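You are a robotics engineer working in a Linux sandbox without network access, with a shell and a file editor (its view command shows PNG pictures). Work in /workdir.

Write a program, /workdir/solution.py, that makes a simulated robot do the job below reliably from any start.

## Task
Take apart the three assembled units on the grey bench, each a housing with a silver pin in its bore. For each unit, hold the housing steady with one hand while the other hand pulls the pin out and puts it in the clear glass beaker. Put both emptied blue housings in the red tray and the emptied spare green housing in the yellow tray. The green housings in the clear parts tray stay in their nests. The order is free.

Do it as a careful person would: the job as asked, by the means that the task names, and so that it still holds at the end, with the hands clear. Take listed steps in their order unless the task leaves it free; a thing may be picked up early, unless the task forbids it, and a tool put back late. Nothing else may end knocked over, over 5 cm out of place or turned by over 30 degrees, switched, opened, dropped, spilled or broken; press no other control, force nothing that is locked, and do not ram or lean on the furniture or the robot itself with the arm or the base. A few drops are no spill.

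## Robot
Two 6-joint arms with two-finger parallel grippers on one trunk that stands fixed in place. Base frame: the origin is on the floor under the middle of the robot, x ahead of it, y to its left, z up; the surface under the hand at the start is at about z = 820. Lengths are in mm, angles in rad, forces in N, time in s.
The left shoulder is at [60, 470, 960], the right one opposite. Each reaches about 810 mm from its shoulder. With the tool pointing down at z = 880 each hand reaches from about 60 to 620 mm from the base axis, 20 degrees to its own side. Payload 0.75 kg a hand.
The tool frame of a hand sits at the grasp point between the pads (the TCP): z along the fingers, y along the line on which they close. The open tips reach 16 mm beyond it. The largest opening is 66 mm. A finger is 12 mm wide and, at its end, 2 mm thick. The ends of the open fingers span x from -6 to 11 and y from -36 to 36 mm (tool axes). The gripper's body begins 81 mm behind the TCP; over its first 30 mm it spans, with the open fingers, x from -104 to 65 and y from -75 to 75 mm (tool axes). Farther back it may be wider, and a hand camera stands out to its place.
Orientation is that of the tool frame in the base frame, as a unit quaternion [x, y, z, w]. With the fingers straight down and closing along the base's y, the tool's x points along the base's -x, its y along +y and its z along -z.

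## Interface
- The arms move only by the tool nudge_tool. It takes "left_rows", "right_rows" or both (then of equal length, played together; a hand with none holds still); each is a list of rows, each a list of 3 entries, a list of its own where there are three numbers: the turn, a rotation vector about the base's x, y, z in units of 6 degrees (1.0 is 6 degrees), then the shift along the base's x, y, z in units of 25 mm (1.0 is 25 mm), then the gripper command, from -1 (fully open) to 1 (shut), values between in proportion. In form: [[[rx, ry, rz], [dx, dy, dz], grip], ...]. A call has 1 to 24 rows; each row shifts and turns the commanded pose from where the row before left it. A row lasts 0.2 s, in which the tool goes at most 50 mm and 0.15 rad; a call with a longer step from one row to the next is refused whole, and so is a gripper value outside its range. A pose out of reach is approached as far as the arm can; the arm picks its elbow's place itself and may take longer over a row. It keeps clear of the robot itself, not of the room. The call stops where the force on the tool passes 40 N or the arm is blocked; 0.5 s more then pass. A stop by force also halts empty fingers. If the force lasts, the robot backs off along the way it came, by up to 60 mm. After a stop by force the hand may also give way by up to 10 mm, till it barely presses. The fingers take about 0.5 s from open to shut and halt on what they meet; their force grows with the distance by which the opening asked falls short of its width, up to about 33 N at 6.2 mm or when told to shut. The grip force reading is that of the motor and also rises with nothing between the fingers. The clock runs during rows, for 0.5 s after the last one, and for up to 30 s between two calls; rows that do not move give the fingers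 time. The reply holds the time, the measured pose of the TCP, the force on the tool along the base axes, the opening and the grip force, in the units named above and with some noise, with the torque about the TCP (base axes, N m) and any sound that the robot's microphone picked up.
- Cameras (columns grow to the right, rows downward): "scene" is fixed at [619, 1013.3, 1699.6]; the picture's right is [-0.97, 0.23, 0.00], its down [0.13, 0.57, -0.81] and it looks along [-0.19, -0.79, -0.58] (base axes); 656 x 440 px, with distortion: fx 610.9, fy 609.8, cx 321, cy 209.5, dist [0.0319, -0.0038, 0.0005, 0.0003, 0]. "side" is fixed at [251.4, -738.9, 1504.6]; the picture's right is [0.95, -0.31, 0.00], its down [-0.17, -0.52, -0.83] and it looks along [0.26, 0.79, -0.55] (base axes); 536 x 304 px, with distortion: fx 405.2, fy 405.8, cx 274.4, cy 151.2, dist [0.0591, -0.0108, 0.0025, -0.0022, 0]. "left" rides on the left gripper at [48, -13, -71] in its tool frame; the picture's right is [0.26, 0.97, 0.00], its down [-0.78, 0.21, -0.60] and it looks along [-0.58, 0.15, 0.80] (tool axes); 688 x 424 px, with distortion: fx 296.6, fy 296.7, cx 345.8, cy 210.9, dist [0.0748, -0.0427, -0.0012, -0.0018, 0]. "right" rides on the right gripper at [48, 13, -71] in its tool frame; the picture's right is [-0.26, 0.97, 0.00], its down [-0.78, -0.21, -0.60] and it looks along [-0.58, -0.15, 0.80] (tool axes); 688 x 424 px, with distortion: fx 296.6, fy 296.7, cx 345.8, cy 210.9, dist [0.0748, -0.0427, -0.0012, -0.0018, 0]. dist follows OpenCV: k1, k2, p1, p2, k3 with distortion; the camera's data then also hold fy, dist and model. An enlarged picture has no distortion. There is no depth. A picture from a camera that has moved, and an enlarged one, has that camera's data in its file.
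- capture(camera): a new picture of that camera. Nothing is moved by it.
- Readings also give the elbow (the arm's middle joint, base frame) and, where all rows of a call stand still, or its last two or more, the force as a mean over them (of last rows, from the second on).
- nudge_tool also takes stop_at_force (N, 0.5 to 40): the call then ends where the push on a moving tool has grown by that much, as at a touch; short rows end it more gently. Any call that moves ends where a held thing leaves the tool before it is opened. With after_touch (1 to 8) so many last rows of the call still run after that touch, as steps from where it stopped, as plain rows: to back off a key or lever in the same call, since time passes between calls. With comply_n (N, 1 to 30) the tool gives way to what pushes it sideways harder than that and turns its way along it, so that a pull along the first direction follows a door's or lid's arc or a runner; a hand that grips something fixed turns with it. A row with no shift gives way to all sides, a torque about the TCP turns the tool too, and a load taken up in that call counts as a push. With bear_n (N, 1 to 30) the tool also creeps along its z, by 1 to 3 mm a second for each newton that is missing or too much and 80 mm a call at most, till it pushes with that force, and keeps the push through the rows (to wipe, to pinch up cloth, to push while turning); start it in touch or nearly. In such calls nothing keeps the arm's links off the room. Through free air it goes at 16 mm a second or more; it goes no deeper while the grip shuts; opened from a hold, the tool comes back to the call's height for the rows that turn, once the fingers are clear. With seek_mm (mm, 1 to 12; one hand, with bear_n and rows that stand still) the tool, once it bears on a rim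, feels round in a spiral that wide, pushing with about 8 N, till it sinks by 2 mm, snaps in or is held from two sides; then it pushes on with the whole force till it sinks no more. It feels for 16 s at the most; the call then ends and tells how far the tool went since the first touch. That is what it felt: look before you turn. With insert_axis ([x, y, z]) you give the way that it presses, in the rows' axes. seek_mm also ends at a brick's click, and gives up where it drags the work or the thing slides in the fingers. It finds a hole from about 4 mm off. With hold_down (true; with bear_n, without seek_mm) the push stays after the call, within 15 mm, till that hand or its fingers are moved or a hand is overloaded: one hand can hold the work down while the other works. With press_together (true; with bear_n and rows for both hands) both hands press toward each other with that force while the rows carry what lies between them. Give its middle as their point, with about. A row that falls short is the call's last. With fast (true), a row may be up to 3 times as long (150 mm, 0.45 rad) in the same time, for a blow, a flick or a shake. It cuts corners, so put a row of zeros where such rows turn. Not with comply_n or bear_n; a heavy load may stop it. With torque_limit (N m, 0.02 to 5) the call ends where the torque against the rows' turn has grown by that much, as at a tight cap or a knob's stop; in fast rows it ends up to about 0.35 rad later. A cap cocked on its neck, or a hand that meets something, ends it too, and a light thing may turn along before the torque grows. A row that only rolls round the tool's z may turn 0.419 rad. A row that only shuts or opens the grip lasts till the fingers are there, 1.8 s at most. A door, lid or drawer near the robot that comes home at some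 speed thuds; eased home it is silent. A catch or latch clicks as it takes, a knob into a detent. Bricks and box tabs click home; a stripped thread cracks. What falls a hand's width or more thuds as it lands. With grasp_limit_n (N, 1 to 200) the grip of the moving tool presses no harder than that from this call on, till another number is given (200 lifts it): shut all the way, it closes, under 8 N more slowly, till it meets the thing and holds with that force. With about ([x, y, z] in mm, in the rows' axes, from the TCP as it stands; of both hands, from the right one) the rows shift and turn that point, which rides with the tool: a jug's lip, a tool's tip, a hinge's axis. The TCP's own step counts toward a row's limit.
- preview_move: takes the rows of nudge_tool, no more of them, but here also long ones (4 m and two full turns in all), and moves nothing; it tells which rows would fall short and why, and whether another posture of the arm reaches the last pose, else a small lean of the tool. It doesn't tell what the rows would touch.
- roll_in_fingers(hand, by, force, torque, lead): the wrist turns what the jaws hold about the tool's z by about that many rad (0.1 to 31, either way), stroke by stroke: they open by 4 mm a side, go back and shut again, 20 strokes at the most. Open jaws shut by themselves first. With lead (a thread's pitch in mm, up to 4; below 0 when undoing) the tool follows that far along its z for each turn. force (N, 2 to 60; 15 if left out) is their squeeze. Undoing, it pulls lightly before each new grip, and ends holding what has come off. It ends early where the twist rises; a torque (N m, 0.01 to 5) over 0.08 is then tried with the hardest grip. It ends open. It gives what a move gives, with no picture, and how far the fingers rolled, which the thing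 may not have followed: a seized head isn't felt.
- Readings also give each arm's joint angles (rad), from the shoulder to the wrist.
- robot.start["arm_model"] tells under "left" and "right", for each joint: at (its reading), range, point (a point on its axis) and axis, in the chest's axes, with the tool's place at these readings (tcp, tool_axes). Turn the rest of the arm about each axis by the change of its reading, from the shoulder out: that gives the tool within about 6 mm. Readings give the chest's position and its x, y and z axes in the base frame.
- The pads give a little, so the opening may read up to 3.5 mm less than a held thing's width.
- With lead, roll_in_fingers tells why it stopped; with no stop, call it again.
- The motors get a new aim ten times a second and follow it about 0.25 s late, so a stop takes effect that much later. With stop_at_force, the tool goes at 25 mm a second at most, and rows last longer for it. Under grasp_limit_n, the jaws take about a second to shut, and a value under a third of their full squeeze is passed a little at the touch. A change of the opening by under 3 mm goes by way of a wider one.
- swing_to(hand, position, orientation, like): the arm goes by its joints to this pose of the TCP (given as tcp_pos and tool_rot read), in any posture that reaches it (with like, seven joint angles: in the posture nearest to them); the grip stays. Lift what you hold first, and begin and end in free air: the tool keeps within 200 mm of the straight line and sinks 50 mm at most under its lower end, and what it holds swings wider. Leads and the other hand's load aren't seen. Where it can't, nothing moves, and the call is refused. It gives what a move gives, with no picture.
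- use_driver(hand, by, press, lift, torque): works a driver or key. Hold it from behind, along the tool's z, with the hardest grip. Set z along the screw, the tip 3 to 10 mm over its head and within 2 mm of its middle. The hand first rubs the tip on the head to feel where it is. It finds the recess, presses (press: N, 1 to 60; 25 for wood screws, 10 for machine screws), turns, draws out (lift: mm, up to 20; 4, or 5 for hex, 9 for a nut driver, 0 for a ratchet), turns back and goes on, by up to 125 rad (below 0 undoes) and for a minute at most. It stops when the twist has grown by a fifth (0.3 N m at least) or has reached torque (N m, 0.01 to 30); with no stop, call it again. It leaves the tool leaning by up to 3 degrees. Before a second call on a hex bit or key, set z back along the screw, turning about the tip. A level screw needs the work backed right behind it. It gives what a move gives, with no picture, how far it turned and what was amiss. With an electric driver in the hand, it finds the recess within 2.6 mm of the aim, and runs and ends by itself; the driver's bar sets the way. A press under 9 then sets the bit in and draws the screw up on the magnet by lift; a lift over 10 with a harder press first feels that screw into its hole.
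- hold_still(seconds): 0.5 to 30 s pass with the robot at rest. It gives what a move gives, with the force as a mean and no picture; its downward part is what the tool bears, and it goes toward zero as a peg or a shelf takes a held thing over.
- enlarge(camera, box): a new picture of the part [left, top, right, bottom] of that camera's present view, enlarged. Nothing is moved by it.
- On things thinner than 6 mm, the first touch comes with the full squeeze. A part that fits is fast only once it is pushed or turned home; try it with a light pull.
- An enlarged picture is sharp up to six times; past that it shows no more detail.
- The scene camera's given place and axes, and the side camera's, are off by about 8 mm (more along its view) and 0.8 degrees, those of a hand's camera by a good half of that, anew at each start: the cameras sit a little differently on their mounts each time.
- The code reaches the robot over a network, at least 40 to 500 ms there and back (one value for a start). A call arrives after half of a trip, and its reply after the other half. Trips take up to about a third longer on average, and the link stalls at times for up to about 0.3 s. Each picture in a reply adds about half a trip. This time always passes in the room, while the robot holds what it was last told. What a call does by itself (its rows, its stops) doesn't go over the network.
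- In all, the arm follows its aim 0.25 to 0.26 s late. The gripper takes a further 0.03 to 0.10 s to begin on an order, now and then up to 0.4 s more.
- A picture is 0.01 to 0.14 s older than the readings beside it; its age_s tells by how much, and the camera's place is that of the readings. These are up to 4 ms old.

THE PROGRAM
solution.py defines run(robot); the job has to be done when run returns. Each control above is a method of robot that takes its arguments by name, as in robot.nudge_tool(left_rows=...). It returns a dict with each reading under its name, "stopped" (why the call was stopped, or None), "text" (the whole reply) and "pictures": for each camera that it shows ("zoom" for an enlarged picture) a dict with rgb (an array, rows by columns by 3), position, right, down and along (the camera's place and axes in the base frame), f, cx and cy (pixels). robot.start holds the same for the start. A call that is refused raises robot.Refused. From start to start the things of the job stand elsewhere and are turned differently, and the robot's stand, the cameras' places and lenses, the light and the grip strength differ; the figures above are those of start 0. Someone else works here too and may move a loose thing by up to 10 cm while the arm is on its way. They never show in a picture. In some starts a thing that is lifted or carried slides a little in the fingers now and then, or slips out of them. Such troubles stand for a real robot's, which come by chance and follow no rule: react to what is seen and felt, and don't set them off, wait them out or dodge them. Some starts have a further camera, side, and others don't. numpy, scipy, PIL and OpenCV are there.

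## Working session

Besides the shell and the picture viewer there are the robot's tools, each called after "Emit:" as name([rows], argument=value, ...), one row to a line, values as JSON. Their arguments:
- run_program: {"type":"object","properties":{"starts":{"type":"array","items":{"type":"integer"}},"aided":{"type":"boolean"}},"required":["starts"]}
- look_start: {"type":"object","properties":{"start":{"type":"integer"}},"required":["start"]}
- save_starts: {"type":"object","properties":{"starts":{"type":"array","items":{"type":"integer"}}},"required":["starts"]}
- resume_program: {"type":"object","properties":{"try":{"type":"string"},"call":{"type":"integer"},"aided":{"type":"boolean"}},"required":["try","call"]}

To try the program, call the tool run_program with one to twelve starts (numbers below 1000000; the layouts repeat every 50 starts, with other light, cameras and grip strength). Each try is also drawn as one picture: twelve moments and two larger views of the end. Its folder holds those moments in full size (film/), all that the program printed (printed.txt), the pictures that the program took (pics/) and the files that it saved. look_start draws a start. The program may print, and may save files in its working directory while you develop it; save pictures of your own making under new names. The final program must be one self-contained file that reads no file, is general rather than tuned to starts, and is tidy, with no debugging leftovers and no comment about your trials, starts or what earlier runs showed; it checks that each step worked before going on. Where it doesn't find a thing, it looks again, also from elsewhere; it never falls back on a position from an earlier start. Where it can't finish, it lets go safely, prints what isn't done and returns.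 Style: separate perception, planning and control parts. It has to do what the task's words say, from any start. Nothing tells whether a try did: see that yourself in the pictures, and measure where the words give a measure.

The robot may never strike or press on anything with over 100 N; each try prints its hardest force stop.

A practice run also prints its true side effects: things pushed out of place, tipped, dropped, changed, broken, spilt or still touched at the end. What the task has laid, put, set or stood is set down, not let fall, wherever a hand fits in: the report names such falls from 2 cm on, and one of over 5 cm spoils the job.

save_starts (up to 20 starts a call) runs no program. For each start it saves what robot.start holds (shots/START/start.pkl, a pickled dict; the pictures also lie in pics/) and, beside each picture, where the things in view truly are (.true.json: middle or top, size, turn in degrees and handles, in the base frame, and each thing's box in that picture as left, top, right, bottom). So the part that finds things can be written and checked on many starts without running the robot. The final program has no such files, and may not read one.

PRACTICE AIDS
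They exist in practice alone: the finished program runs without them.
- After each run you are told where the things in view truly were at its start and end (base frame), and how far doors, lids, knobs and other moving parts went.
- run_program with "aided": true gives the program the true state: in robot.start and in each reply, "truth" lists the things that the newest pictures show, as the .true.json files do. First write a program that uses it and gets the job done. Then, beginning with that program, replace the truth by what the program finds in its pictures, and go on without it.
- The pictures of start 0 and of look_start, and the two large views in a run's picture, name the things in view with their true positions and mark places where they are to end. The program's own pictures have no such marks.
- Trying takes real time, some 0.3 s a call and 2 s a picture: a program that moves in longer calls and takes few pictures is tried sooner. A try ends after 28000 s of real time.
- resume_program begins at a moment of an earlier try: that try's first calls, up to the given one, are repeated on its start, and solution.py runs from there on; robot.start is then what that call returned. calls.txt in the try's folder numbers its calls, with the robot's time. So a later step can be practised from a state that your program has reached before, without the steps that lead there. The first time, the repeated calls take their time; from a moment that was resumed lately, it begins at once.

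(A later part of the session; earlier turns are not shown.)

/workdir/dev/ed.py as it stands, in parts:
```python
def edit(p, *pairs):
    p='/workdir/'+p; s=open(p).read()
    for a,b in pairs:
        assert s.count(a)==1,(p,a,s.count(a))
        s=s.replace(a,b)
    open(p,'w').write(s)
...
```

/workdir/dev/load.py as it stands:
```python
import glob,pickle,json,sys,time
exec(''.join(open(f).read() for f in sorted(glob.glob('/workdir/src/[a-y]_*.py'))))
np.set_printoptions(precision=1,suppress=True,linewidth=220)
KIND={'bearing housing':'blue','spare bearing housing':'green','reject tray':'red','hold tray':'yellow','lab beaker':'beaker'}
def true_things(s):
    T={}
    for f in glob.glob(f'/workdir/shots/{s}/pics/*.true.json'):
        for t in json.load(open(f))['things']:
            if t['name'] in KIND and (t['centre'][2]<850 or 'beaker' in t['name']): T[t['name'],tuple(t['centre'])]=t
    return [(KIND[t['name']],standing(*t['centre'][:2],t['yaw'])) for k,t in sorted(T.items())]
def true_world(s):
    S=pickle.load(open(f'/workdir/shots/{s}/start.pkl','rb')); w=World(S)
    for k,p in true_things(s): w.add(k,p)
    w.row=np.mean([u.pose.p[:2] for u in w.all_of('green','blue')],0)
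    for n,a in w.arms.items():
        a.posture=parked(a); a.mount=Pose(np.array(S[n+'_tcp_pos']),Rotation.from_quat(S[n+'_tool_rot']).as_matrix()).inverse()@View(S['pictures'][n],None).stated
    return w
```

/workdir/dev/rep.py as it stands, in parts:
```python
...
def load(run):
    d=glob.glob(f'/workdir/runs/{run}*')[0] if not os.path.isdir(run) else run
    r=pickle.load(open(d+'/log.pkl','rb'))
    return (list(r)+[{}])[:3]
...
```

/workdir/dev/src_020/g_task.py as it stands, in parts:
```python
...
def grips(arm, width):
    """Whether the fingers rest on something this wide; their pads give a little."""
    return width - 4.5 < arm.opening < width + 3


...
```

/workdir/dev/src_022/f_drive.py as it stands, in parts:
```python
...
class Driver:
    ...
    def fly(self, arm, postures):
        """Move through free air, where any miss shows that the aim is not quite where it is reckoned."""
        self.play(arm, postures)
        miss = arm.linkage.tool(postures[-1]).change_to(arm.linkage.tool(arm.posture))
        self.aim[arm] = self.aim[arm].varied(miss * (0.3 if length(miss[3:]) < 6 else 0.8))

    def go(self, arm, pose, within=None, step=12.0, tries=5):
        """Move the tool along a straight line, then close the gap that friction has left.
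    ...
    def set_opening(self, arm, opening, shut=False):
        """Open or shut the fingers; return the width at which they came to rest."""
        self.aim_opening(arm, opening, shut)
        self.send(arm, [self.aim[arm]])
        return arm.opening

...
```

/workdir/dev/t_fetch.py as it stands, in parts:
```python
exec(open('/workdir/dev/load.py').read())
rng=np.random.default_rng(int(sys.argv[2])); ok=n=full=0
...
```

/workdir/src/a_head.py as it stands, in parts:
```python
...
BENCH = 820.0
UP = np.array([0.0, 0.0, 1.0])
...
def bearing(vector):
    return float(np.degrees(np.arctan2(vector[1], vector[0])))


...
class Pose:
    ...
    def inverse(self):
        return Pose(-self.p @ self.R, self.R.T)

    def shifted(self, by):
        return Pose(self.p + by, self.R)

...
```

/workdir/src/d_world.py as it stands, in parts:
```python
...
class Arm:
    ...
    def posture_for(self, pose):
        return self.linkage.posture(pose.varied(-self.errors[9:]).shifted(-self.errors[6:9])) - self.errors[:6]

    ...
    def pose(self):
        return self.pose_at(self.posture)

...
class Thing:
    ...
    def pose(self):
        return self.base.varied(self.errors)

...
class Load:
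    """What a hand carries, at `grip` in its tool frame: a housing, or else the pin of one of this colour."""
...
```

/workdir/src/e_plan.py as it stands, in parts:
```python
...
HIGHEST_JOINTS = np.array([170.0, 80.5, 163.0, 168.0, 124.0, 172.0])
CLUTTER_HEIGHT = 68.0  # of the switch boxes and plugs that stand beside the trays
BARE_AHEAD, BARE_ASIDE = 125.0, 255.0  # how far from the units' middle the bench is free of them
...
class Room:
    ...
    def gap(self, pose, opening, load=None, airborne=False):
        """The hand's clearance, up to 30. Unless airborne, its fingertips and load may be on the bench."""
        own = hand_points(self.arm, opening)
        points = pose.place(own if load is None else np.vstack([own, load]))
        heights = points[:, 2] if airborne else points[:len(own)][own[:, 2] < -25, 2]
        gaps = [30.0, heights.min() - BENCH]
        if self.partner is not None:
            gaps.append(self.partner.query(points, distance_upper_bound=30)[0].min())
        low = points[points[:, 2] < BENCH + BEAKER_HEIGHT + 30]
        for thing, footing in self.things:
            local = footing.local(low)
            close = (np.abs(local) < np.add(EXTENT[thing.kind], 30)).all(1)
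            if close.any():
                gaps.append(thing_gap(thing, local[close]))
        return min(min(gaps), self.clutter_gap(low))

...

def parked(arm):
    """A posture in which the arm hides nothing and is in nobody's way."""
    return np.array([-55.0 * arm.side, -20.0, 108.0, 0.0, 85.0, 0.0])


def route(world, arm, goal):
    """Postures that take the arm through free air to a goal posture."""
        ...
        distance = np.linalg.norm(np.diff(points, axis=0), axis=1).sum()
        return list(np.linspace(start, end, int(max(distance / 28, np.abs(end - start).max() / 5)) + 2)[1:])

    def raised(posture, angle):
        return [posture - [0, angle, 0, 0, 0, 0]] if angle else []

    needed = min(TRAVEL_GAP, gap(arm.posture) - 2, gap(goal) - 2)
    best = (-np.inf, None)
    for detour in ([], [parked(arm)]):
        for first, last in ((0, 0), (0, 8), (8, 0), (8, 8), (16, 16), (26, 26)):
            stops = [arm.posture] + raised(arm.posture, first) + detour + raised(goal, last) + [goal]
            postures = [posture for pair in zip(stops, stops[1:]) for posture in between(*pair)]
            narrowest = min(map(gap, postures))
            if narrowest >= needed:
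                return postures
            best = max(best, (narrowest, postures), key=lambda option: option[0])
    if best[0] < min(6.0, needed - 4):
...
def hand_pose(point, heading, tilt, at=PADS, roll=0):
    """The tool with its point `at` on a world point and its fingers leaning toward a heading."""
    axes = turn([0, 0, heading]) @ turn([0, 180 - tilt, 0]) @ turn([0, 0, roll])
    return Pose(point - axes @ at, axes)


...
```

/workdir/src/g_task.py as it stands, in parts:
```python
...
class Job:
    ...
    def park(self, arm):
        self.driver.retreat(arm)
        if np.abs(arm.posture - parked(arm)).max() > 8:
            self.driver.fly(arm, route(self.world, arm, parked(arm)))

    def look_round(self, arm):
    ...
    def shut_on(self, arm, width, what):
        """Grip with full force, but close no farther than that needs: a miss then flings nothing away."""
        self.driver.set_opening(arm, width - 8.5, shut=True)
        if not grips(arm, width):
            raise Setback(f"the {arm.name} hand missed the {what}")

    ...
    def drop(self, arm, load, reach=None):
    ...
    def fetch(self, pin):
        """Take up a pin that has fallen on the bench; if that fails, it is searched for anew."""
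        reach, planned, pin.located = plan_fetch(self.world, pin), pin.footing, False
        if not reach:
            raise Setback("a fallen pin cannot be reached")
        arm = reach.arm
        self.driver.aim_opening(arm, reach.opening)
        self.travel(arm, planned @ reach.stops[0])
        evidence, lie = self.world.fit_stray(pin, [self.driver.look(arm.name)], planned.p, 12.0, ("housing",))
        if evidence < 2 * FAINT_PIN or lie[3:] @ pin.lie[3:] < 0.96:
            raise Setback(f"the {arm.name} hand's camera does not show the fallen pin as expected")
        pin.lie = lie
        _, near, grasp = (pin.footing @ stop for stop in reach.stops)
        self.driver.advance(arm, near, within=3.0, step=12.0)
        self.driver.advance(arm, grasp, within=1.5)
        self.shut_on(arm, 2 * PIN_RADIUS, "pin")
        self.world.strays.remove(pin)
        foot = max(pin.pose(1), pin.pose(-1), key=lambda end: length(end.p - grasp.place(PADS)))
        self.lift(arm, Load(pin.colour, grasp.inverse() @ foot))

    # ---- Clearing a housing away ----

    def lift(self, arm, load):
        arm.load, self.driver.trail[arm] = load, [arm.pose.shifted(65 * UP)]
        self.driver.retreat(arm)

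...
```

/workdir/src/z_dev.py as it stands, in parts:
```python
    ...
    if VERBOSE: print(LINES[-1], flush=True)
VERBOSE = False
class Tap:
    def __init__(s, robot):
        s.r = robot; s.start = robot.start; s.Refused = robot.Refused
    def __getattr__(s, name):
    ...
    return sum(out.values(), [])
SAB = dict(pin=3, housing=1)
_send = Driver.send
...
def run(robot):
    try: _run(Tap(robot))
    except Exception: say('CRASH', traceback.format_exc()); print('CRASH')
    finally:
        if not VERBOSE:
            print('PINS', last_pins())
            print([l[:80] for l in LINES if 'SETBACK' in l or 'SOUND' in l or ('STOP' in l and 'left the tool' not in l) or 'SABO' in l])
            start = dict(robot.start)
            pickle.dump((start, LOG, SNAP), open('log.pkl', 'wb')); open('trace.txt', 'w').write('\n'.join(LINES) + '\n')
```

```bash
cd /workdir; python - <<'EOF'
import sys; sys.path.insert(0,'dev')
from ed import *
edit('src/e_plan.py',
('''        gaps = [30.0, heights.min() - BENCH]
''','''        gaps = [30.0, heights.min() - BENCH, (points[:, ::2] - BASE_PLATE_EDGE).max(1).min()]
'''),
('''CLUTTER_HEIGHT = 68.0''','''BASE_PLATE_EDGE = (188.0, 843.0)  # x and z of the front of the plate on which the arms stand
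CLUTTER_HEIGHT = 68.0'''),
('''def parked(arm):
    """A posture in which the arm hides nothing and is in nobody's way."""
''','''def parked(world, arm):
    """A posture in which the arm is in nobody's way; a load stays above the bench, in case it slips."""
    if arm.load:
        place = np.r_[world.row + [0, 250 * arm.side], BENCH + 150]
        return arm.posture_for(hand_pose(place, bearing(place - arm.linkage.shoulder), 15))
'''),
('for detour in ([], [parked(arm)]):','for detour in ([], [parked(world, arm)]):'))
edit('src/g_task.py',('''        if np.abs(arm.posture - parked(arm)).max() > 8:
            self.driver.fly(arm, route(self.world, arm, parked(arm)))
''','''        if np.abs(arm.posture - parked(self.world, arm)).max() > 8:
            self.driver.fly(arm, route(self.world, arm, parked(self.world, arm)))
'''),
('''        self.lift(arm, Load(pin.colour, grasp.inverse() @ foot))
''','''        self.lift(arm, Load(pin.colour, grasp.inverse() @ foot))
        self.drop(arm, arm.load)
'''))
edit('dev/load.py',('parked(a)','parked(w,a)'))
EOF
dev/tr.sh 023_start65 196 190 | awk '{n=substr($1,2)+0} n<=280' | grep -v "see fixed\|stray.* 0\.[0-3]"; echo; dev/tr.sh 023_start66 156 190 | awk '{n=substr($1,2)+0} n<=262' | grep -v "stray.* 0\.[0-3]"
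```

```text
[196] see left #196 yellow [5.5 2. ] y-0 | green [5.5 0.3] y1
[198] go left x2 1.3 [-0. -0.5 -1.2]
[199] opening left 31.5 -> 40.0
[200] go left x1 1.7 [-0.2 -0.6 1.6]
[200] put green [413.5 62.3 819.7] -> [391.6 96.7 820. ] 90
[201] opening left 60.0 -> 59.9
[204] see left #204 red? [5.3 -0.6] y0 | yellow [5.8 1.8] y-0 | green [4.8 1.2] y1 | beaker [5. 1.9]
[204] TAKE_STOCK cpu 119
[209] pins [('b', [-1, 3, 32], 0), ('b', [18, -6, 88], 8)] 2 [0.44, 0.45] true [([18, -5, 89], 9), ([-1, 3, 32], 0)]
[209] TAKE_APART cpu 127
[209] HOLD left green cpu 130
[211] see left #211 yellow [5.8 1.7] y-0 | green [4.3 1.9] y1
[212] go left x1 1.5 [1. 1. -0.5]
[213] see left #213 yellow? [5.8 1.7] y-0 | green [4.2 1.8] y1
[214] go left x1 0.8 [-0.5 -0.6 -0. ]
[214] touch from [390.1 112.7 828.3]
[216] touch to [390.5 111.8 824.5] F [1.5, -0.4, 7.3] [-0.9, 1.6, -0.1]
[217] opening left 39.5 -> 46.8
[217] PULL right green cpu 131
[219] see right #219 yellow [5.8 1.6] y-0 | green [4. 1.8] y0
[220] go right x1 1.9 [0.7 -1.7 -0.6]
[221] see right #221 yellow [5.7 1.6] y-0 | green [4.1 1.6] y-0
[223] go right x2 0.4 [-0.3 0.1 -0.2]
[224] opening right 16.5 -> 23.5
[226] STOP stopped in row 5 (right hand): the held thing left the tool; the commanded pose is now the measured one
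[226] SETBACK the right hand lost its load
[226] TAKE_STOCK cpu 132
[227] opening right 46.0 -> 45.8
[229] opening left 66.0 -> 66.0
[236] pins [('b', [-1, 3, 32], 0), ('b', [18, -6, 89], 8)] 2 [0.43, 0.44] true [([18, -5, 89], 9), ([-1, 3, 32], 0)]
[236] SEARCH_FOR cpu 138
[238] bore -0.15
[240] stray [384.1 64.2 820. ] 0.58 [380.4 31.7 832.5] [6.9 7.3 0. ] [([511.0, -58.0, 909.0], 9, 1.0), ([492.0, -50.0, 852.0], 0, -107.0), ([377.0, 30.0, 833.0], 90, 136.0)]
[242] stray [310. 90. 820.] 0.64 [381.2 31.6 832.5] [7.2 7. 0. ] [([511.0, -58.0, 909.0], 9, 1.0), ([492.0, -50.0, 852.0], 0, -107.0), ([377.0, 30.0, 833.0], 90, 136.0)]
[242] TAKE_STOCK cpu 149
[246] pins [('b', [-1, 3, 32], 0), ('b', [18, -5, 88], 8)] 2 [0.11, 0.64, 0.14, 0.43, 0.45] true [([18, -5, 89], 9), ([-1, 3, 32], 0)]
[246] FETCH cpu 156
[249] see right #249 green [4.2 2. ] y-0
[249] stray [381.2 31.6 820. ] 0.82 [381. 30.9 832.5] [6.8 7.3 0. ] [([511.0, -58.0, 909.0], 9, 1.0), ([492.0, -50.0, 852.0], 0, -107.0), ([377.0, 30.0, 833.0], 90, 136.0)]
[250] go right x1 2.1 [0. 0.1 -2.1]
[252] go right x2 1.0 [0.2 -0.2 -1. ]
[253] opening right 16.5 -> 23.6
[254] STOP stopped in row 7 (right hand): the held thing left the tool; the commanded pose is now the measured one
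[254] SETBACK the right hand lost its load
[254] TAKE_STOCK cpu 167
[255] opening right 46.0 -> 45.9
[261] pins [('b', [-1, 3, 32], 0), ('b', [18, -5, 88], 8)] 2 [0.82, 0.16, 0.44, 0.46] true [([18, -5, 89], 9), ([-1, 3, 32], 0)]
[261] SEARCH_FOR cpu 173
[263] stray [396.6 50.5 820. ] 0.57 [361.8 25.5 844. ] [0. 0. 10.] [([511.0, -58.0, 909.0], 9, 1.0), ([492.0, -50.0, 852.0], 0, -107.0), ([358.0, 23.0, 844.0], 0, -42.0)]
[267] stray [310. 90. 820.] 0.58 [361.6 25.3 844. ] [0. 0. 10.] [([511.0, -58.0, 909.0], 9, 1.0), ([492.0, -50.0, 852.0], 0, -107.0), ([358.0, 23.0, 844.0], 0, -42.0)]

[156] SETBACK the left hand lost its load
[156] TAKE_STOCK cpu 156
[157] opening left 46.0 -> 45.7
[159] opening right 66.0 -> 65.7
[163] see fixed #163 red [2. 0.7] y-1 | yellow [0. 4.5] y-0 | blue? [1.4 0.8] y-2 | blue [-0.8 1.8] y-0 | green [-1. 3.7] y0 | beaker [0.6 2.9]
[164] see fixed #164 red [2. 0.7] y-1 | yellow [0. 4.5] y-0 | blue [1.4 0.7] y-1 | blue [-0.8 2. ] y-0 | green [-1. 3.7] y0 | beaker [0.6 2.9]
[166] pins [('b', [-4, -16, 33], 2)] 2 [0.52] true [([-5, -15, 32], 180)]
[166] SEARCH_FOR cpu 160
[168] stray [484.5 24.8 820. ] 0.47 [482.5 26.8 848.5] [0. 0. 10.] [([617.0, -33.0, 852.0], 180, -113.0), ([483.0, 24.0, 848.0], 0, -70.0), ([410.0, 110.0, 844.0], 0, -90.0)]
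[170] stray [470. 90. 820.] 0.48 [482.5 26.6 848.5] [0. 0. 10.] [([617.0, -33.0, 852.0], 180, -113.0), ([483.0, 24.0, 848.0], 0, -70.0), ([410.0, 110.0, 844.0], 0, -90.0)]
[188] stray [310. 270. 820.] -0.01 [254.8 267.8 832.5] [0.1 10. 0. ] 
[192] TAKE_STOCK cpu 245
[193] see fixed #193 red [1.9 0.7] y-1 | yellow [0. 4.4] y-0 | blue? [1.4 0.6] y-1 | blue [-0.7 2.1] y-0 | green [-1. 3.7] y0 | beaker [0.5 2.8]
[194] see fixed #194 red [1.9 0.7] y-1 | yellow [0. 4.4] y-0 | blue [1.4 0.6] y-0 | blue [-0.7 2.1] y-0 | green [-0.9 3.7] y0 | beaker [0.5 2.9]
[196] pins [('b', [-4, -16, 33], 2)] 2 [0.26, 0.1, 0.01, -0.0, 0.52] true [([-5, -15, 32], 180)]
[196] FETCH cpu 248
[198] see right #198 red [1.5 0.8] y-1 | yellow [-0.1 4.2] y-0 | blue? [-0.9 2.2] y-0
[198] stray [482.5 26.6 820. ] 0.77 [478.9 26.5 848.5] [0. 0. 10.] [([617.0, -33.0, 852.0], 180, -113.0), ([483.0, 24.0, 848.0], 0, -70.0), ([410.0, 110.0, 844.0], 0, -90.0)]
[199] go right x1 1.1 [0.7 -0.8 0.5]
[201] go right x2 1.3 [0.4 -0. -1.3]
[202] opening right 16.5 -> 23.8
[203] TAKE_STOCK cpu 254
[205] see fixed #205 red [1.5 0.9] y-1 | yellow [-0.1 4.2] y-0 | blue? [1.2 0.6] y-0 | blue [-0.9 2.2] y-0 | green [-1.1 3.8] y-0 | beaker [0.3 2.8]
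[206] see fixed #206 red [1.5 0.8] y-1 | yellow [-0.1 4.3] y-0 | blue [1.2 0.6] y0 | blue [-0.9 2.2] y-0 | green [-1.1 3.8] y-0 | beaker [0.3 2.8]
[208] pins [('b', [-4, -16, 32], 2)] 2 [0.39, 0.77, 0.53] true [([-5, -15, 32], 180)]
[208] DROP right cpu 257
[210] see right #210 red? [1.5 0.9] y-1 | yellow [-0.3 4.4] y-0 | beaker [0.2 2.8]
[211] STOP stopped in row 3 (right hand): the force on the tool passed its limit at 40 N (the readings are from after the stop); the commanded pose is now the measured one
[213] see right #213 red? [1.4 0.8] y-1 | yellow [-0.3 4.1] y-0 | beaker [0.2 2.7]
[215] go right x1 1.5 [-1.1 1. 0.2]
[216] go right x1 1.8 [1.1 -1.1 -0.7]
[217] go right x1 1.0 [0.2 0.8 0.5]
[218] go right x1 0.8 [-0.1 0.7 -0.1]
[219] go right x1 1.3 [1.2 -0. -0.5]
[220] go right x1 0.9 [0.7 0.1 -0.5]
[221] go right x1 1.3 [0.1 1. 0.8]
[221] lower 0.0 foot 71
[222] go right x1 2.3 [0.4 -1.2 -1.9]
[224] go right x2 0.8 [0.3 -0.4 -0.6]
[224] lower 0.0 foot 57
[225] opening right 29.5 -> 29.6
[232] see right #232 yellow? [-0.3 4.1] y-0
[232] TAKE_STOCK cpu 259
[234] see fixed #234 red [1.4 0.9] y-1 | yellow [-0.3 4.1] y-0 | blue? [1.1 0.5] y-0 | blue [-1. 2.2] y-0 | green [-1.2 3.7] y-0 | beaker [0.6 2.4]
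[235] see fixed #235 red [1.3 0.8] y-1 | yellow [-0.3 4.2] y-0 | blue [1.1 0.4] y0 | blue [-1. 2.2] y-0 | green [-1.2 3.7] y-0 | beaker [0.3 2.7]
[237] pins [('b', [-8, -16, 32], 1), ('b', [13, 11, 32], 1)] 2 [0.44, 0.43] true [([-8, -15, 32], 180), ([12, 12, 32], 0)]
[237] CLEAR_AWAY blue cpu 266
[239] see right #239 yellow [-0.3 4.1] y-0 | blue [-1. 2.2] y-0 | green [-1.2 3.7] y-0
[240] go right x1 1.5 [0. 0.8 -1.2]
[241] see right #241 yellow [-0.3 4.2] y-0 | blue [-1.1 2.2] y-0 | green [-1.2 3.8] y-0
[243] go right x2 1.0 [-0.5 0.9 -0.3]
[244] opening right 27.700000000000003 -> 46.8
[244] SETBACK the right hand missed the housing
[244] TAKE_STOCK cpu 269
[245] opening right 66.0 -> 65.8
[249] see fixed #249 red [1.3 0.8] y-1 | yellow [-0.3 4.2] y-0 | blue? [1.1 0.3] y0 | blue [-1. 3.2] y-0 | green [-1.2 3.7] y-0 | beaker [0.2 2.6]
[250] see fixed #250 red [1.2 0.8] y-1 | yellow [-0.3 4.2] y-0 | blue [1. 0.2] y0 | blue [-1. 3.2] y-0 | green [-1.2 3.7] y-0 | beaker [0.1 2.7]
[252] pins [('b', [-8, -16, 32], 1), ('b', [13, 12, 32], 1)] 2 [0.52, 0.31] true [([-8, -15, 32], 180), ([12, 12, 32], 0)]
[252] CLEAR_AWAY blue cpu 275
[254] see right #254 yellow [-0.4 4.2] y-0 | blue [-1. 3.2] y-0 | green [-1.2 3.7] y-0
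[255] go right x1 1.7 [0.4 -0.5 -1.6]
[256] see right #256 yellow [-0.4 4.3] y-0 | blue [-1.1 3.2] y0 | green [-1.3 3.8] y-0
[259] go right x3 1.3 [-0.8 0.7 0.7]
[260] opening right 27.700000000000003 -> 35.4
[261] SET_DOWN right cpu 278
```

```bash
cd /workdir; grep -c "missed the" runs/01[89]*/trace.txt runs/02[01]*/trace.txt | grep -v ":0"; python - <<'EOF'
import sys; sys.path.insert(0,'dev')
from ed import *
edit('src/g_task.py',('''        self.driver.set_opening(arm, width - 8.5, shut=True)
        if not grips(arm, width):
''','''        before = arm.opening
        if self.driver.set_opening(arm, width - 8.5, shut=True) > width + 4:  # on the wider part below
            self.driver.set_opening(arm, before)
            self.driver.go(arm, arm.pose.shifted(3 * UP), within=1.5, step=3.0)
            self.driver.set_opening(arm, width - 8.5, shut=True)
        if not grips(arm, width):
'''))
edit('src/z_dev.py',("SAB = dict(pin=3, housing=1)","SAB = dict(pin=0, housing=0)"),
("s.r = robot; s.start = robot.start;","s.r = robot; s.start = dict(robot.start, pictures={k: p for k, p in robot.start['pictures'].items() if not (NOSIDE and k == 'side')});"),
("VERBOSE = False\n","VERBOSE = False\nNOSIDE = True\n"),
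("            start = dict(robot.start)\n","            start = Tap(robot).start\n"))
EOF
dev/mk.sh; python -c "import solution"
```

```text
runs/020_start25/trace.txt:1
runs/021_start25/trace.txt:1
2444 solution.py
```

Emit:
run_program(starts=[100,102,104,107,109,111,113,118,120,122,124,129], aided=true)

```text
start 100: the program ran to its end; ended at 406 s after 251 calls; force stops 0; side effects: none; picture: runs/024_start100/film.png
truly, at the start (base frame, mm): bearing housing middle [360.0, -150.0, 831.0], turned -90.0 degrees; aluminium pin middle [360.0, -150.0, 848.0], turned -90.0 degrees; lab beaker middle [569.0, 1.0, 867.0], turned 122.0 degrees; bearing housing middle [360.0, -20.0, 831.0], turned -90.0 degrees; aluminium pin middle [360.0, -20.0, 848.0], turned -90.0 degrees; spare bearing housing middle [360.0, 110.0, 830.0], turned -90.0 degrees; short aluminium pin middle [360.0, 110.0, 844.0], turned -90.0 degrees; reject tray middle [622.0, -177.0, 837.0], turned -10.0 degrees; hold tray middle [478.0, 173.0, 837.0], turned -177.0 degrees; inspect button middle [555.0, 312.0, 880.0], slid to -0.0 (shut 0.0, open 4.0); laptop power plug middle [540.0, -347.0, 865.0], turned 90.0 degrees; recipe dial middle [555.0, 367.0, 880.0], turned to -45.0 degrees (shut -45.0, open 45.0)
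truly, at the end (base frame, mm): bearing housing middle [648.0, -131.0, 835.0], turned 166.0 degrees; aluminium pin middle [574.0, -22.0, 852.0], turned -46.0 degrees; lab beaker middle [560.0, -13.0, 867.0], turned 129.0 degrees; bearing housing middle [617.0, -202.0, 835.0], turned -121.0 degrees; aluminium pin middle [555.0, 0.0, 852.0], turned -39.0 degrees; spare bearing housing middle [482.0, 148.0, 834.0], turned -77.0 degrees; short aluminium pin middle [550.0, -24.0, 904.0], turned -48.0 degrees; reject tray middle [622.0, -177.0, 837.0], turned -10.0 degrees; hold tray middle [478.0, 173.0, 837.0], turned -177.0 degrees; laptop power plug middle [540.0, -347.0, 865.0], turned 90.0 degrees; inspect button middle [555.0, 312.0, 880.0], slid to -0.0 (shut 0.0, open 4.0); camera data plug middle [540.0, -433.0, 877.0], turned 90.0 degrees; recipe dial middle [555.0, 367.0, 880.0], turned to -45.0 degrees (shut -45.0, open 45.0); beacon switch middle [555.0, 422.0, 880.0], turned to 90.0 degrees (shut 0.0, open 90.0)
truly, parts that move: inspect button slides from 0 (shut) to 4 (open) mm: -0 at the start, -0 to -0 on the way, -0 at the end; recipe dial turns from -45 (shut) to 45 (open) degrees: -45 at the start, -45 to -45 on the way, -45 at the end; beacon switch turns from 0 (shut) to 90 (open) degrees: 90 at the start, 90 to 90 on the way, 90 at the end; camera switch turns from 0 (shut) to 90 (open) degrees: 90 at the start, 90 to 90 on the way, 90 at the end
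PINS ['r17 z32 t0', 'r14 z32 t0', 'r15 z84 t15']
['[78] SETBACK the blue housing has been moved']

start 102: the program ran to its end; ended at 389 s after 235 calls; force stops 0; side effects: none; picture: runs/024_start102/film.png
truly, at the start (base frame, mm): bearing housing middle [360.0, -100.0, 831.0], turned -90.0 degrees; aluminium pin middle [360.0, -100.0, 848.0], turned -90.0 degrees; lab beaker middle [564.0, 32.0, 867.0], turned 140.0 degrees; bearing housing middle [360.0, 30.0, 831.0], turned -90.0 degrees; aluminium pin middle [360.0, 30.0, 848.0], turned -90.0 degrees; spare bearing housing middle [360.0, 160.0, 830.0], turned -90.0 degrees; short aluminium pin middle [360.0, 160.0, 844.0], turned -90.0 degrees; reject tray middle [620.0, -133.0, 837.0], turned -6.0 degrees; hold tray middle [516.0, 236.0, 837.0], turned -82.0 degrees; inspect button middle [555.0, 362.0, 880.0], slid to -0.0 (shut 0.0, open 4.0); recipe dial middle [555.0, 417.0, 880.0], turned to -45.0 degrees (shut -45.0, open 45.0); laptop power plug middle [540.0, -297.0, 865.0], turned 90.0 degrees; beacon switch middle [555.0, 472.0, 880.0], turned to 90.0 degrees (shut 0.0, open 90.0)
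truly, at the end (base frame, mm): bearing housing middle [620.0, -180.0, 835.0], turned -93.0 degrees; aluminium pin middle [575.0, 24.0, 853.0], turned -56.0 degrees; lab beaker middle [574.0, 41.0, 867.0], turned 133.0 degrees; bearing housing middle [638.0, -111.0, 835.0], turned -76.0 degrees; aluminium pin middle [570.0, 48.0, 853.0], turned -63.0 degrees; spare bearing housing middle [492.0, 233.0, 834.0], turned -73.0 degrees; short aluminium pin middle [591.0, 45.0, 885.0], turned 3.0 degrees; reject tray middle [620.0, -133.0, 837.0], turned -6.0 degrees; hold tray middle [516.0, 236.0, 837.0], turned -82.0 degrees; laptop power plug middle [540.0, -297.0, 865.0], turned 90.0 degrees; camera data plug middle [540.0, -383.0, 877.0], turned 90.0 degrees; inspect button middle [555.0, 362.0, 880.0], slid to -0.0 (shut 0.0, open 4.0); recipe dial middle [555.0, 417.0, 880.0], turned to -45.0 degrees (shut -45.0, open 45.0); beacon switch middle [555.0, 472.0, 880.0], turned to 90.0 degrees (shut 0.0, open 90.0)
truly, parts that move: inspect button slides from 0 (shut) to 4 (open) mm: -0 at the start, -0 to -0 on the way, -0 at the end; recipe dial turns from -45 (shut) to 45 (open) degrees: -45 at the start, -45 to -45 on the way, -45 at the end; beacon switch turns from 0 (shut) to 90 (open) degrees: 90 at the start, 90 to 90 on the way, 90 at the end; camera switch turns from 0 (shut) to 90 (open) degrees: 90 at the start, 90 to 90 on the way, 90 at the end
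PINS ['r17 z33 t1', 'r8 z33 t45', 'r17 z65 t1']
[]

start 104: the program ran to its end; ended at 455 s after 257 calls; force stops 1, the hardest at 40 N; side effects: none; picture: runs/024_start104/film.png
truly, at the start (base frame, mm): bearing housing middle [410.0, -150.0, 831.0], turned -90.0 degrees; aluminium pin middle [410.0, -150.0, 848.0], turned -90.0 degrees; lab beaker middle [529.0, -56.0, 867.0], turned -62.0 degrees; bearing housing middle [410.0, -20.0, 831.0], turned -90.0 degrees; aluminium pin middle [410.0, -20.0, 848.0], turned -90.0 degrees; spare bearing housing middle [410.0, 110.0, 830.0], turned -90.0 degrees; short aluminium pin middle [410.0, 110.0, 844.0], turned -90.0 degrees; reject tray middle [696.0, -208.0, 837.0], turned 2.0 degrees; hold tray middle [623.0, 134.0, 837.0], turned 117.0 degrees; laptop power plug middle [590.0, -347.0, 865.0], turned 90.0 degrees
truly, at the end (base frame, mm): bearing housing middle [691.0, -252.0, 835.0], turned 179.0 degrees; aluminium pin middle [538.0, -78.0, 852.0], turned -72.0 degrees; lab beaker middle [529.0, -60.0, 867.0], turned -56.0 degrees; bearing housing middle [687.0, -184.0, 835.0], turned -73.0 degrees; aluminium pin middle [518.0, -51.0, 852.0], turned -60.0 degrees; spare bearing housing middle [601.0, 123.0, 834.0], turned -32.0 degrees; short aluminium pin middle [544.0, -50.0, 848.0], turned -146.0 degrees; reject tray middle [696.0, -208.0, 837.0], turned 2.0 degrees; hold tray middle [623.0, 134.0, 837.0], turned 117.0 degrees
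truly, parts that move: inspect button slides from 0 (shut) to 4 (open) mm: -0 at the start, -0 to -0 on the way, -0 at the end; recipe dial turns from -45 (shut) to 45 (open) degrees: -45 at the start, -45 to -45 on the way, -45 at the end; beacon switch turns from 0 (shut) to 90 (open) degrees: 90 at the start, 90 to 90 on the way, 90 at the end; camera switch turns from 0 (shut) to 90 (open) degrees: 90 at the start, 90 to 90 on the way, 90 at the end
PINS ['r20 z32 t0', 'r14 z32 t0', 'r18 z28 t0']
['[125] SETBACK the pin meets another in the beaker', '[140] STOP stopped in row 3 (left hand): the force on the tool passed its limit ']

start 107: the program ran to its end; ended at 445 s after 244 calls; force stops 0; side effects: none; picture: runs/024_start107/film.png
truly, at the start (base frame, mm): bearing housing middle [410.0, -100.0, 831.0], turned -90.0 degrees; aluminium pin middle [410.0, -100.0, 848.0], turned -90.0 degrees; lab beaker middle [644.0, 37.0, 867.0], turned 110.0 degrees; bearing housing middle [410.0, 30.0, 831.0], turned -90.0 degrees; aluminium pin middle [410.0, 30.0, 848.0], turned -90.0 degrees; spare bearing housing middle [410.0, 160.0, 830.0], turned -90.0 degrees; short aluminium pin middle [410.0, 160.0, 844.0], turned -90.0 degrees; reject tray middle [611.0, -134.0, 837.0], turned 160.0 degrees; hold tray middle [552.0, 216.0, 837.0], turned 163.0 degrees; laptop power plug middle [590.0, -297.0, 865.0], turned 90.0 degrees
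truly, at the end (base frame, mm): bearing housing middle [584.0, -173.0, 835.0], turned 129.0 degrees; aluminium pin middle [638.0, 54.0, 852.0], turned -55.0 degrees; lab beaker middle [645.0, 37.0, 867.0], turned 112.0 degrees; bearing housing middle [629.0, -117.0, 835.0], turned -134.0 degrees; aluminium pin middle [662.0, 37.0, 852.0], turned -33.0 degrees; spare bearing housing middle [556.0, 190.0, 834.0], turned -83.0 degrees; short aluminium pin middle [635.0, 25.0, 848.0], turned -58.0 degrees; reject tray middle [611.0, -134.0, 837.0], turned 160.0 degrees; hold tray middle [552.0, 216.0, 837.0], turned 163.0 degrees; laptop power plug middle [590.0, -297.0, 865.0], turned 90.0 degrees
truly, parts that move: inspect button slides from 0 (shut) to 4 (open) mm: -0 at the start, -0 to -0 on the way, -0 at the end; recipe dial turns from -45 (shut) to 45 (open) degrees: -45 at the start, -45 to -45 on the way, -45 at the end; beacon switch turns from 0 (shut) to 90 (open) degrees: 90 at the start, 90 to 90 on the way, 90 at the end; camera switch turns from 0 (shut) to 90 (open) degrees: 90 at the start, 90 to 90 on the way, 90 at the end
PINS ['r18 z32 t0', 'r17 z32 t0', 'r16 z28 t0']
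[]

start 109: the program ran to its end; ended at 407 s after 226 calls; force stops 0; side effects: none; picture: runs/024_start109/film.png
truly, at the start (base frame, mm): bearing housing middle [360.0, -100.0, 831.0], turned -90.0 degrees; aluminium pin middle [360.0, -100.0, 848.0], turned -90.0 degrees; lab beaker middle [639.0, 15.0, 867.0], turned 18.0 degrees; bearing housing middle [360.0, 30.0, 831.0], turned -90.0 degrees; aluminium pin middle [360.0, 30.0, 848.0], turned -90.0 degrees; spare bearing housing middle [360.0, 160.0, 830.0], turned -90.0 degrees; short aluminium pin middle [360.0, 160.0, 844.0], turned -90.0 degrees; reject tray middle [551.0, -148.0, 837.0], turned 103.0 degrees; hold tray middle [545.0, 216.0, 837.0], turned 82.0 degrees; laptop power plug middle [540.0, -297.0, 865.0], turned 90.0 degrees; inspect button middle [555.0, 362.0, 880.0], slid to -0.0 (shut 0.0, open 4.0); camera data plug middle [540.0, -383.0, 877.0], turned 90.0 degrees
truly, at the end (base frame, mm): bearing housing middle [508.0, -159.0, 835.0], turned -86.0 degrees; aluminium pin middle [650.0, 3.0, 852.0], turned -49.0 degrees; lab beaker middle [640.0, 14.0, 867.0], turned 15.0 degrees; bearing housing middle [576.0, -142.0, 835.0], turned -115.0 degrees; aluminium pin middle [623.0, 18.0, 852.0], turned -36.0 degrees; spare bearing housing middle [523.0, 221.0, 834.0], turned -72.0 degrees; short aluminium pin middle [644.0, 33.0, 848.0], turned -42.0 degrees; reject tray middle [551.0, -148.0, 837.0], turned 103.0 degrees; hold tray middle [545.0, 216.0, 837.0], turned 82.0 degrees; laptop power plug middle [540.0, -297.0, 865.0], turned 90.0 degrees; camera data plug middle [540.0, -383.0, 877.0], turned 90.0 degrees; inspect button middle [555.0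, 362.0, 880.0], slid to -0.0 (shut 0.0, open 4.0); recipe dial middle [555.0, 417.0, 880.0], turned to -45.0 degrees (shut -45.0, open 45.0); beacon switch middle [555.0, 472.0, 880.0], turned to 90.0 degrees (shut 0.0, open 90.0)
truly, parts that move: inspect button slides from 0 (shut) to 4 (open) mm: -0 at the start, -0 to -0 on the way, -0 at the end; recipe dial turns from -45 (shut) to 45 (open) degrees: -45 at the start, -45 to -45 on the way, -45 at the end; beacon switch turns from 0 (shut) to 90 (open) degrees: 90 at the start, 90 to 90 on the way, 90 at the end; camera switch turns from 0 (shut) to 90 (open) degrees: 90 at the start, 90 to 90 on the way, 90 at the end
PINS ['r15 z32 t0', 'r17 z32 t0', 'r19 z28 t0']
[]

start 111: the program ran to its end; ended at 388 s after 225 calls; force stops 0; side effects: none; picture: runs/024_start111/film.png
truly, at the start (base frame, mm): bearing housing middle [360.0, -150.0, 831.0], turned -90.0 degrees; aluminium pin middle [360.0, -150.0, 848.0], turned -90.0 degrees; lab beaker middle [574.0, -46.0, 867.0], turned 83.0 degrees; bearing housing middle [360.0, -20.0, 831.0], turned -90.0 degrees; aluminium pin middle [360.0, -20.0, 848.0], turned -90.0 degrees; spare bearing housing middle [360.0, 110.0, 830.0], turned -90.0 degrees; short aluminium pin middle [360.0, 110.0, 844.0], turned -90.0 degrees; reject tray middle [550.0, -170.0, 837.0], turned -90.0 degrees; hold tray middle [557.0, 148.0, 837.0], turned -39.0 degrees; inspect button middle [555.0, 312.0, 880.0], slid to -0.0 (shut 0.0, open 4.0); laptop power plug middle [540.0, -347.0, 865.0], turned 90.0 degrees
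truly, at the end (base frame, mm): bearing housing middle [576.0, -171.0, 835.0], turned -86.0 degrees; aluminium pin middle [569.0, -60.0, 852.0], turned -147.0 degrees; lab beaker middle [580.0, -48.0, 867.0], turned 80.0 degrees; bearing housing middle [506.0, -172.0, 835.0], turned -100.0 degrees; aluminium pin middle [597.0, -47.0, 852.0], turned -158.0 degrees; spare bearing housing middle [572.0, 168.0, 834.0], turned -71.0 degrees; short aluminium pin middle [574.0, -29.0, 848.0], turned -99.0 degrees; reject tray middle [550.0, -170.0, 837.0], turned -90.0 degrees; hold tray middle [557.0, 148.0, 837.0], turned -39.0 degrees; laptop power plug middle [540.0, -347.0, 865.0], turned 90.0 degrees; inspect button middle [555.0, 312.0, 880.0], slid to -0.0 (shut 0.0, open 4.0); recipe dial middle [555.0, 367.0, 880.0], turned to -45.0 degrees (shut -45.0, open 45.0); camera data plug middle [540.0, -433.0, 877.0], turned 90.0 degrees; beacon switch middle [555.0, 422.0, 880.0], turned to 90.0 degrees (shut 0.0, open 90.0)
truly, parts that move: inspect button slides from 0 (shut) to 4 (open) mm: -0 at the start, -0 to -0 on the way, -0 at the end; recipe dial turns from -45 (shut) to 45 (open) degrees: -45 at the start, -45 to -45 on the way, -45 at the end; beacon switch turns from 0 (shut) to 90 (open) degrees: 90 at the start, 90 to 90 on the way, 90 at the end; camera switch turns from 0 (shut) to 90 (open) degrees: 90 at the start, 90 to 90 on the way, 90 at the end
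PINS ['r16 z32 t0', 'r17 z32 t0', 'r20 z28 t0']
[]

start 113: the program ran to its end; ended at 491 s after 239 calls; force stops 0; side effects: none; picture: runs/024_start113/film.png
truly, at the start (base frame, mm): bearing housing middle [410.0, -150.0, 831.0], turned -90.0 degrees; aluminium pin middle [410.0, -150.0, 848.0], turned -90.0 degrees; lab beaker middle [642.0, 10.0, 867.0], turned 10.0 degrees; bearing housing middle [410.0, -20.0, 831.0], turned -90.0 degrees; aluminium pin middle [410.0, -20.0, 848.0], turned -90.0 degrees; spare bearing housing middle [410.0, 110.0, 830.0], turned -90.0 degrees; short aluminium pin middle [410.0, 110.0, 844.0], turned -90.0 degrees; reject tray middle [591.0, -159.0, 837.0], turned 17.0 degrees; hold tray middle [603.0, 172.0, 839.0], turned -163.0 degrees
truly, at the end (base frame, mm): bearing housing middle [580.0, -113.0, 835.0], turned -146.0 degrees; aluminium pin middle [640.0, 27.0, 849.0], turned -28.0 degrees; lab beaker middle [639.0, 27.0, 867.0], turned 10.0 degrees; bearing housing middle [598.0, -183.0, 835.0], turned -114.0 degrees; aluminium pin middle [646.0, 46.0, 888.0], turned -50.0 degrees; spare bearing housing middle [606.0, 172.0, 835.0], turned -73.0 degrees; short aluminium pin middle [630.0, 26.0, 888.0], turned -53.0 degrees; reject tray middle [591.0, -159.0, 837.0], turned 17.0 degrees; hold tray middle [604.0, 172.0, 839.0], turned -163.0 degrees
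truly, parts that move: inspect button slides from 0 (shut) to 4 (open) mm: -0 at the start, -0 to -0 on the way, -0 at the end; recipe dial turns from -45 (shut) to 45 (open) degrees: -45 at the start, -45 to -45 on the way, -45 at the end; beacon switch turns from 0 (shut) to 90 (open) degrees: 90 at the start, 90 to 90 on the way, 90 at the end; camera switch turns from 0 (shut) to 90 (open) degrees: 90 at the start, 90 to 90 on the way, 90 at the end
PINS ['r1 z29 t59', 'r20 z68 t2', 'r9 z68 t32']
[]

start 118: the program ran to its end; ended at 375 s after 219 calls; force stops 0; side effects: none; picture: runs/024_start118/film.png
truly, at the start (base frame, mm): bearing housing middle [360.0, -100.0, 831.0], turned -90.0 degrees; aluminium pin middle [360.0, -100.0, 848.0], turned -90.0 degrees; lab beaker middle [635.0, 24.0, 867.0], turned 124.0 degrees; bearing housing middle [360.0, 30.0, 831.0], turned -90.0 degrees; aluminium pin middle [360.0, 30.0, 848.0], turned -90.0 degrees; spare bearing housing middle [360.0, 160.0, 830.0], turned -90.0 degrees; short aluminium pin middle [360.0, 160.0, 844.0], turned -90.0 degrees; reject tray middle [569.0, -150.0, 839.0], turned 124.0 degrees; hold tray middle [526.0, 201.0, 837.0], turned 77.0 degrees; inspect button middle [555.0, 362.0, 880.0], slid to -0.0 (shut 0.0, open 4.0); laptop power plug middle [540.0, -297.0, 865.0], turned 90.0 degrees; recipe dial middle [555.0, 417.0, 880.0], turned to -45.0 degrees (shut -45.0, open 45.0); beacon switch middle [555.0, 472.0, 880.0], turned to 90.0 degrees (shut 0.0, open 90.0)
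truly, at the end (base frame, mm): bearing housing middle [533.0, -176.0, 837.0], turned -69.0 degrees; aluminium pin middle [659.0, 29.0, 852.0], turned -32.0 degrees; lab beaker middle [642.0, 27.0, 867.0], turned 121.0 degrees; bearing housing middle [595.0, -146.0, 837.0], turned -139.0 degrees; aluminium pin middle [629.0, 42.0, 852.0], turned -53.0 degrees; spare bearing housing middle [552.0, 195.0, 834.0], turned -74.0 degrees; short aluminium pin middle [628.0, 16.0, 848.0], turned -38.0 degrees; reject tray middle [569.0, -150.0, 839.0], turned 124.0 degrees; hold tray middle [526.0, 201.0, 837.0], turned 77.0 degrees; laptop power plug middle [540.0, -297.0, 865.0], turned 90.0 degrees; camera data plug middle [540.0, -383.0, 877.0], turned 90.0 degrees; inspect button middle [555.0, 362.0, 880.0], slid to -0.0 (shut 0.0, open 4.0); recipe dial middle [555.0, 417.0, 880.0], turned to -45.0 degrees (shut -45.0, open 45.0); beacon switch middle [555.0, 472.0, 880.0], turned to 90.0 degrees (shut 0.0, open 90.0)
truly, parts that move: inspect button slides from 0 (shut) to 4 (open) mm: -0 at the start, -0 to -0 on the way, -0 at the end; recipe dial turns from -45 (shut) to 45 (open) degrees: -45 at the start, -45 to -45 on the way, -45 at the end; beacon switch turns from 0 (shut) to 90 (open) degrees: 90 at the start, 90 to 90 on the way, 90 at the end; camera switch turns from 0 (shut) to 90 (open) degrees: 90 at the start, 90 to 90 on the way, 90 at the end
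PINS ['r17 z32 t0', 'r20 z32 t0', 'r18 z28 t0']
[]

start 120: the program ran to its end; ended at 574 s after 274 calls; force stops 0; side effects: none; picture: runs/024_start120/film.png
truly, at the start (base frame, mm): bearing housing middle [410.0, -100.0, 831.0], turned -90.0 degrees; aluminium pin middle [410.0, -100.0, 848.0], turned -90.0 degrees; lab beaker middle [506.0, 35.0, 867.0], turned -29.0 degrees; bearing housing middle [410.0, 30.0, 831.0], turned -90.0 degrees; aluminium pin middle [410.0, 30.0, 848.0], turned -90.0 degrees; spare bearing housing middle [410.0, 160.0, 830.0], turned -90.0 degrees; short aluminium pin middle [410.0, 160.0, 844.0], turned -90.0 degrees; reject tray middle [601.0, -137.0, 837.0], turned 36.0 degrees; hold tray middle [627.0, 212.0, 837.0], turned -122.0 degrees; laptop power plug middle [590.0, -297.0, 865.0], turned 90.0 degrees
truly, at the end (base frame, mm): bearing housing middle [581.0, -99.0, 835.0], turned -121.0 degrees; aluminium pin middle [522.0, 23.0, 852.0], turned -70.0 degrees; lab beaker middle [513.0, 40.0, 867.0], turned -34.0 degrees; bearing housing middle [615.0, -158.0, 835.0], turned -124.0 degrees; aluminium pin middle [517.0, 52.0, 852.0], turned -68.0 degrees; spare bearing housing middle [609.0, 226.0, 834.0], turned -94.0 degrees; short aluminium pin middle [498.0, 34.0, 848.0], turned -122.0 degrees; reject tray middle [601.0, -137.0, 837.0], turned 36.0 degrees; hold tray middle [627.0, 212.0, 837.0], turned -122.0 degrees
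truly, parts that move: inspect button slides from 0 (shut) to 4 (open) mm: -0 at the start, -0 to -0 on the way, -0 at the end; recipe dial turns from -45 (shut) to 45 (open) degrees: -45 at the start, -45 to -45 on the way, -45 at the end; beacon switch turns from 0 (shut) to 90 (open) degrees: 90 at the start, 90 to 90 on the way, 90 at the end; camera switch turns from 0 (shut) to 90 (open) degrees: 90 at the start, 90 to 90 on the way, 90 at the end
PINS ['r19 z32 t0', 'r13 z32 t0', 'r16 z28 t0']
["[124] SETBACK the left hand's camera does not show the beaker", '[142] SETBACK the pin meets another in the beaker', '[248] SETBACK the green housing is no longer before the left hand']

start 122: the program ran to its end; ended at 385 s after 246 calls; force stops 0; side effects: none; picture: runs/024_start122/film.png
truly, at the start (base frame, mm): bearing housing middle [460.0, -150.0, 831.0], turned -90.0 degrees; aluminium pin middle [460.0, -150.0, 848.0], turned -90.0 degrees; lab beaker middle [625.0, 16.0, 867.0], turned 0.0 degrees; bearing housing middle [460.0, -20.0, 831.0], turned -90.0 degrees; aluminium pin middle [460.0, -20.0, 848.0], turned -90.0 degrees; spare bearing housing middle [460.0, 110.0, 830.0], turned -90.0 degrees; short aluminium pin middle [460.0, 110.0, 844.0], turned -90.0 degrees; reject tray middle [672.0, -185.0, 837.0], turned -66.0 degrees; hold tray middle [700.0, 195.0, 837.0], turned -56.0 degrees
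truly, at the end (base frame, mm): bearing housing middle [631.0, -205.0, 835.0], turned -83.0 degrees; aluminium pin middle [632.0, 29.0, 850.0], turned -37.0 degrees; lab beaker middle [630.0, 29.0, 867.0], turned 2.0 degrees; bearing housing middle [698.0, -175.0, 835.0], turned -174.0 degrees; aluminium pin middle [649.0, 31.0, 890.0], turned 4.0 degrees; spare bearing housing middle [681.0, 182.0, 834.0], turned -100.0 degrees; short aluminium pin middle [616.0, 40.0, 885.0], turned -52.0 degrees; reject tray middle [672.0, -185.0, 837.0], turned -66.0 degrees; hold tray middle [700.0, 195.0, 837.0], turned -56.0 degrees
truly, parts that move: inspect button slides from 0 (shut) to 4 (open) mm: -0 at the start, -0 to -0 on the way, -0 at the end; recipe dial turns from -45 (shut) to 45 (open) degrees: -45 at the start, -45 to -45 on the way, -45 at the end; beacon switch turns from 0 (shut) to 90 (open) degrees: 90 at the start, 90 to 90 on the way, 90 at the end; camera switch turns from 0 (shut) to 90 (open) degrees: 90 at the start, 90 to 90 on the way, 90 at the end
PINS ['r2 z30 t58', 'r19 z70 t17', 'r18 z65 t2']
[]

start 124: the program ran to its end; ended at 405 s after 232 calls; force stops 0; side effects: none; picture: runs/024_start124/film.png
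truly, at the start (base frame, mm): bearing housing middle [410.0, -150.0, 831.0], turned -90.0 degrees; aluminium pin middle [410.0, -150.0, 848.0], turned -90.0 degrees; lab beaker middle [624.0, -12.0, 867.0], turned -123.0 degrees; bearing housing middle [410.0, -20.0, 831.0], turned -90.0 degrees; aluminium pin middle [410.0, -20.0, 848.0], turned -90.0 degrees; spare bearing housing middle [410.0, 110.0, 830.0], turned -90.0 degrees; short aluminium pin middle [410.0, 110.0, 844.0], turned -90.0 degrees; reject tray middle [581.0, -186.0, 837.0], turned 79.0 degrees; hold tray middle [580.0, 177.0, 839.0], turned -58.0 degrees; laptop power plug middle [590.0, -347.0, 865.0], turned 90.0 degrees; camera data plug middle [590.0, -433.0, 877.0], turned 90.0 degrees
truly, at the end (base frame, mm): bearing housing middle [607.0, -192.0, 835.0], turned -121.0 degrees; aluminium pin middle [632.0, -28.0, 852.0], turned -120.0 degrees; lab beaker middle [626.0, -10.0, 867.0], turned -122.0 degrees; bearing housing middle [537.0, -178.0, 835.0], turned -119.0 degrees; aluminium pin middle [634.0, 5.0, 852.0], turned -141.0 degrees; spare bearing housing middle [561.0, 163.0, 835.0], turned -70.0 degrees; short aluminium pin middle [608.0, -15.0, 848.0], turned -120.0 degrees; reject tray middle [581.0, -186.0, 837.0], turned 79.0 degrees; hold tray middle [580.0, 177.0, 839.0], turned -58.0 degrees; laptop power plug middle [590.0, -347.0, 865.0], turned 90.0 degrees
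truly, parts that move: inspect button slides from 0 (shut) to 4 (open) mm: -0 at the start, -0 to -0 on the way, -0 at the end; recipe dial turns from -45 (shut) to 45 (open) degrees: -45 at the start, -45 to -45 on the way, -45 at the end; beacon switch turns from 0 (shut) to 90 (open) degrees: 90 at the start, 90 to 90 on the way, 90 at the end; camera switch turns from 0 (shut) to 90 (open) degrees: 90 at the start, 90 to 90 on the way, 90 at the end
PINS ['r19 z32 t0', 'r17 z32 t0', 'r19 z28 t0']
[]

start 129: the program ran to its end; ended at 449 s after 254 calls; force stops 0; side effects: none; picture: runs/024_start129/film.png
truly, at the start (base frame, mm): bearing housing middle [410.0, -100.0, 831.0], turned -90.0 degrees; aluminium pin middle [410.0, -100.0, 848.0], turned -90.0 degrees; lab beaker middle [611.0, 39.0, 867.0], turned 127.0 degrees; bearing housing middle [410.0, 30.0, 831.0], turned -90.0 degrees; aluminium pin middle [410.0, 30.0, 848.0], turned -90.0 degrees; spare bearing housing middle [410.0, 160.0, 830.0], turned -90.0 degrees; short aluminium pin middle [410.0, 160.0, 844.0], turned -90.0 degrees; reject tray middle [616.0, -141.0, 837.0], turned 166.0 degrees; hold tray middle [640.0, 200.0, 837.0], turned -107.0 degrees; laptop power plug middle [590.0, -297.0, 865.0], turned 90.0 degrees
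truly, at the end (base frame, mm): bearing housing middle [641.0, -100.0, 835.0], turned -25.0 degrees; aluminium pin middle [620.0, 25.0, 852.0], turned -44.0 degrees; lab beaker middle [613.0, 40.0, 867.0], turned 124.0 degrees; bearing housing middle [612.0, -166.0, 835.0], turned -118.0 degrees; aluminium pin middle [594.0, 42.0, 852.0], turned 104.0 degrees; spare bearing housing middle [619.0, 208.0, 834.0], turned -77.0 degrees; short aluminium pin middle [623.0, 55.0, 848.0], turned -40.0 degrees; reject tray middle [616.0, -141.0, 837.0], turned 166.0 degrees; hold tray middle [640.0, 200.0, 837.0], turned -107.0 degrees; laptop power plug middle [590.0, -297.0, 865.0], turned 90.0 degrees; camera data plug middle [590.0, -383.0, 877.0], turned 90.0 degrees
truly, parts that move: inspect button slides from 0 (shut) to 4 (open) mm: -0 at the start, -0 to -0 on the way, -0 at the end; recipe dial turns from -45 (shut) to 45 (open) degrees: -45 at the start, -45 to -45 on the way, -45 at the end; beacon switch turns from 0 (shut) to 90 (open) degrees: 90 at the start, 90 to 90 on the way, 90 at the end; camera switch turns from 0 (shut) to 90 (open) degrees: 90 at the start, 90 to 90 on the way, 90 at the end
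PINS ['r17 z32 t0', 'r19 z32 t0', 'r18 z28 t0']
['[109] SETBACK the left hand lost its load']
```

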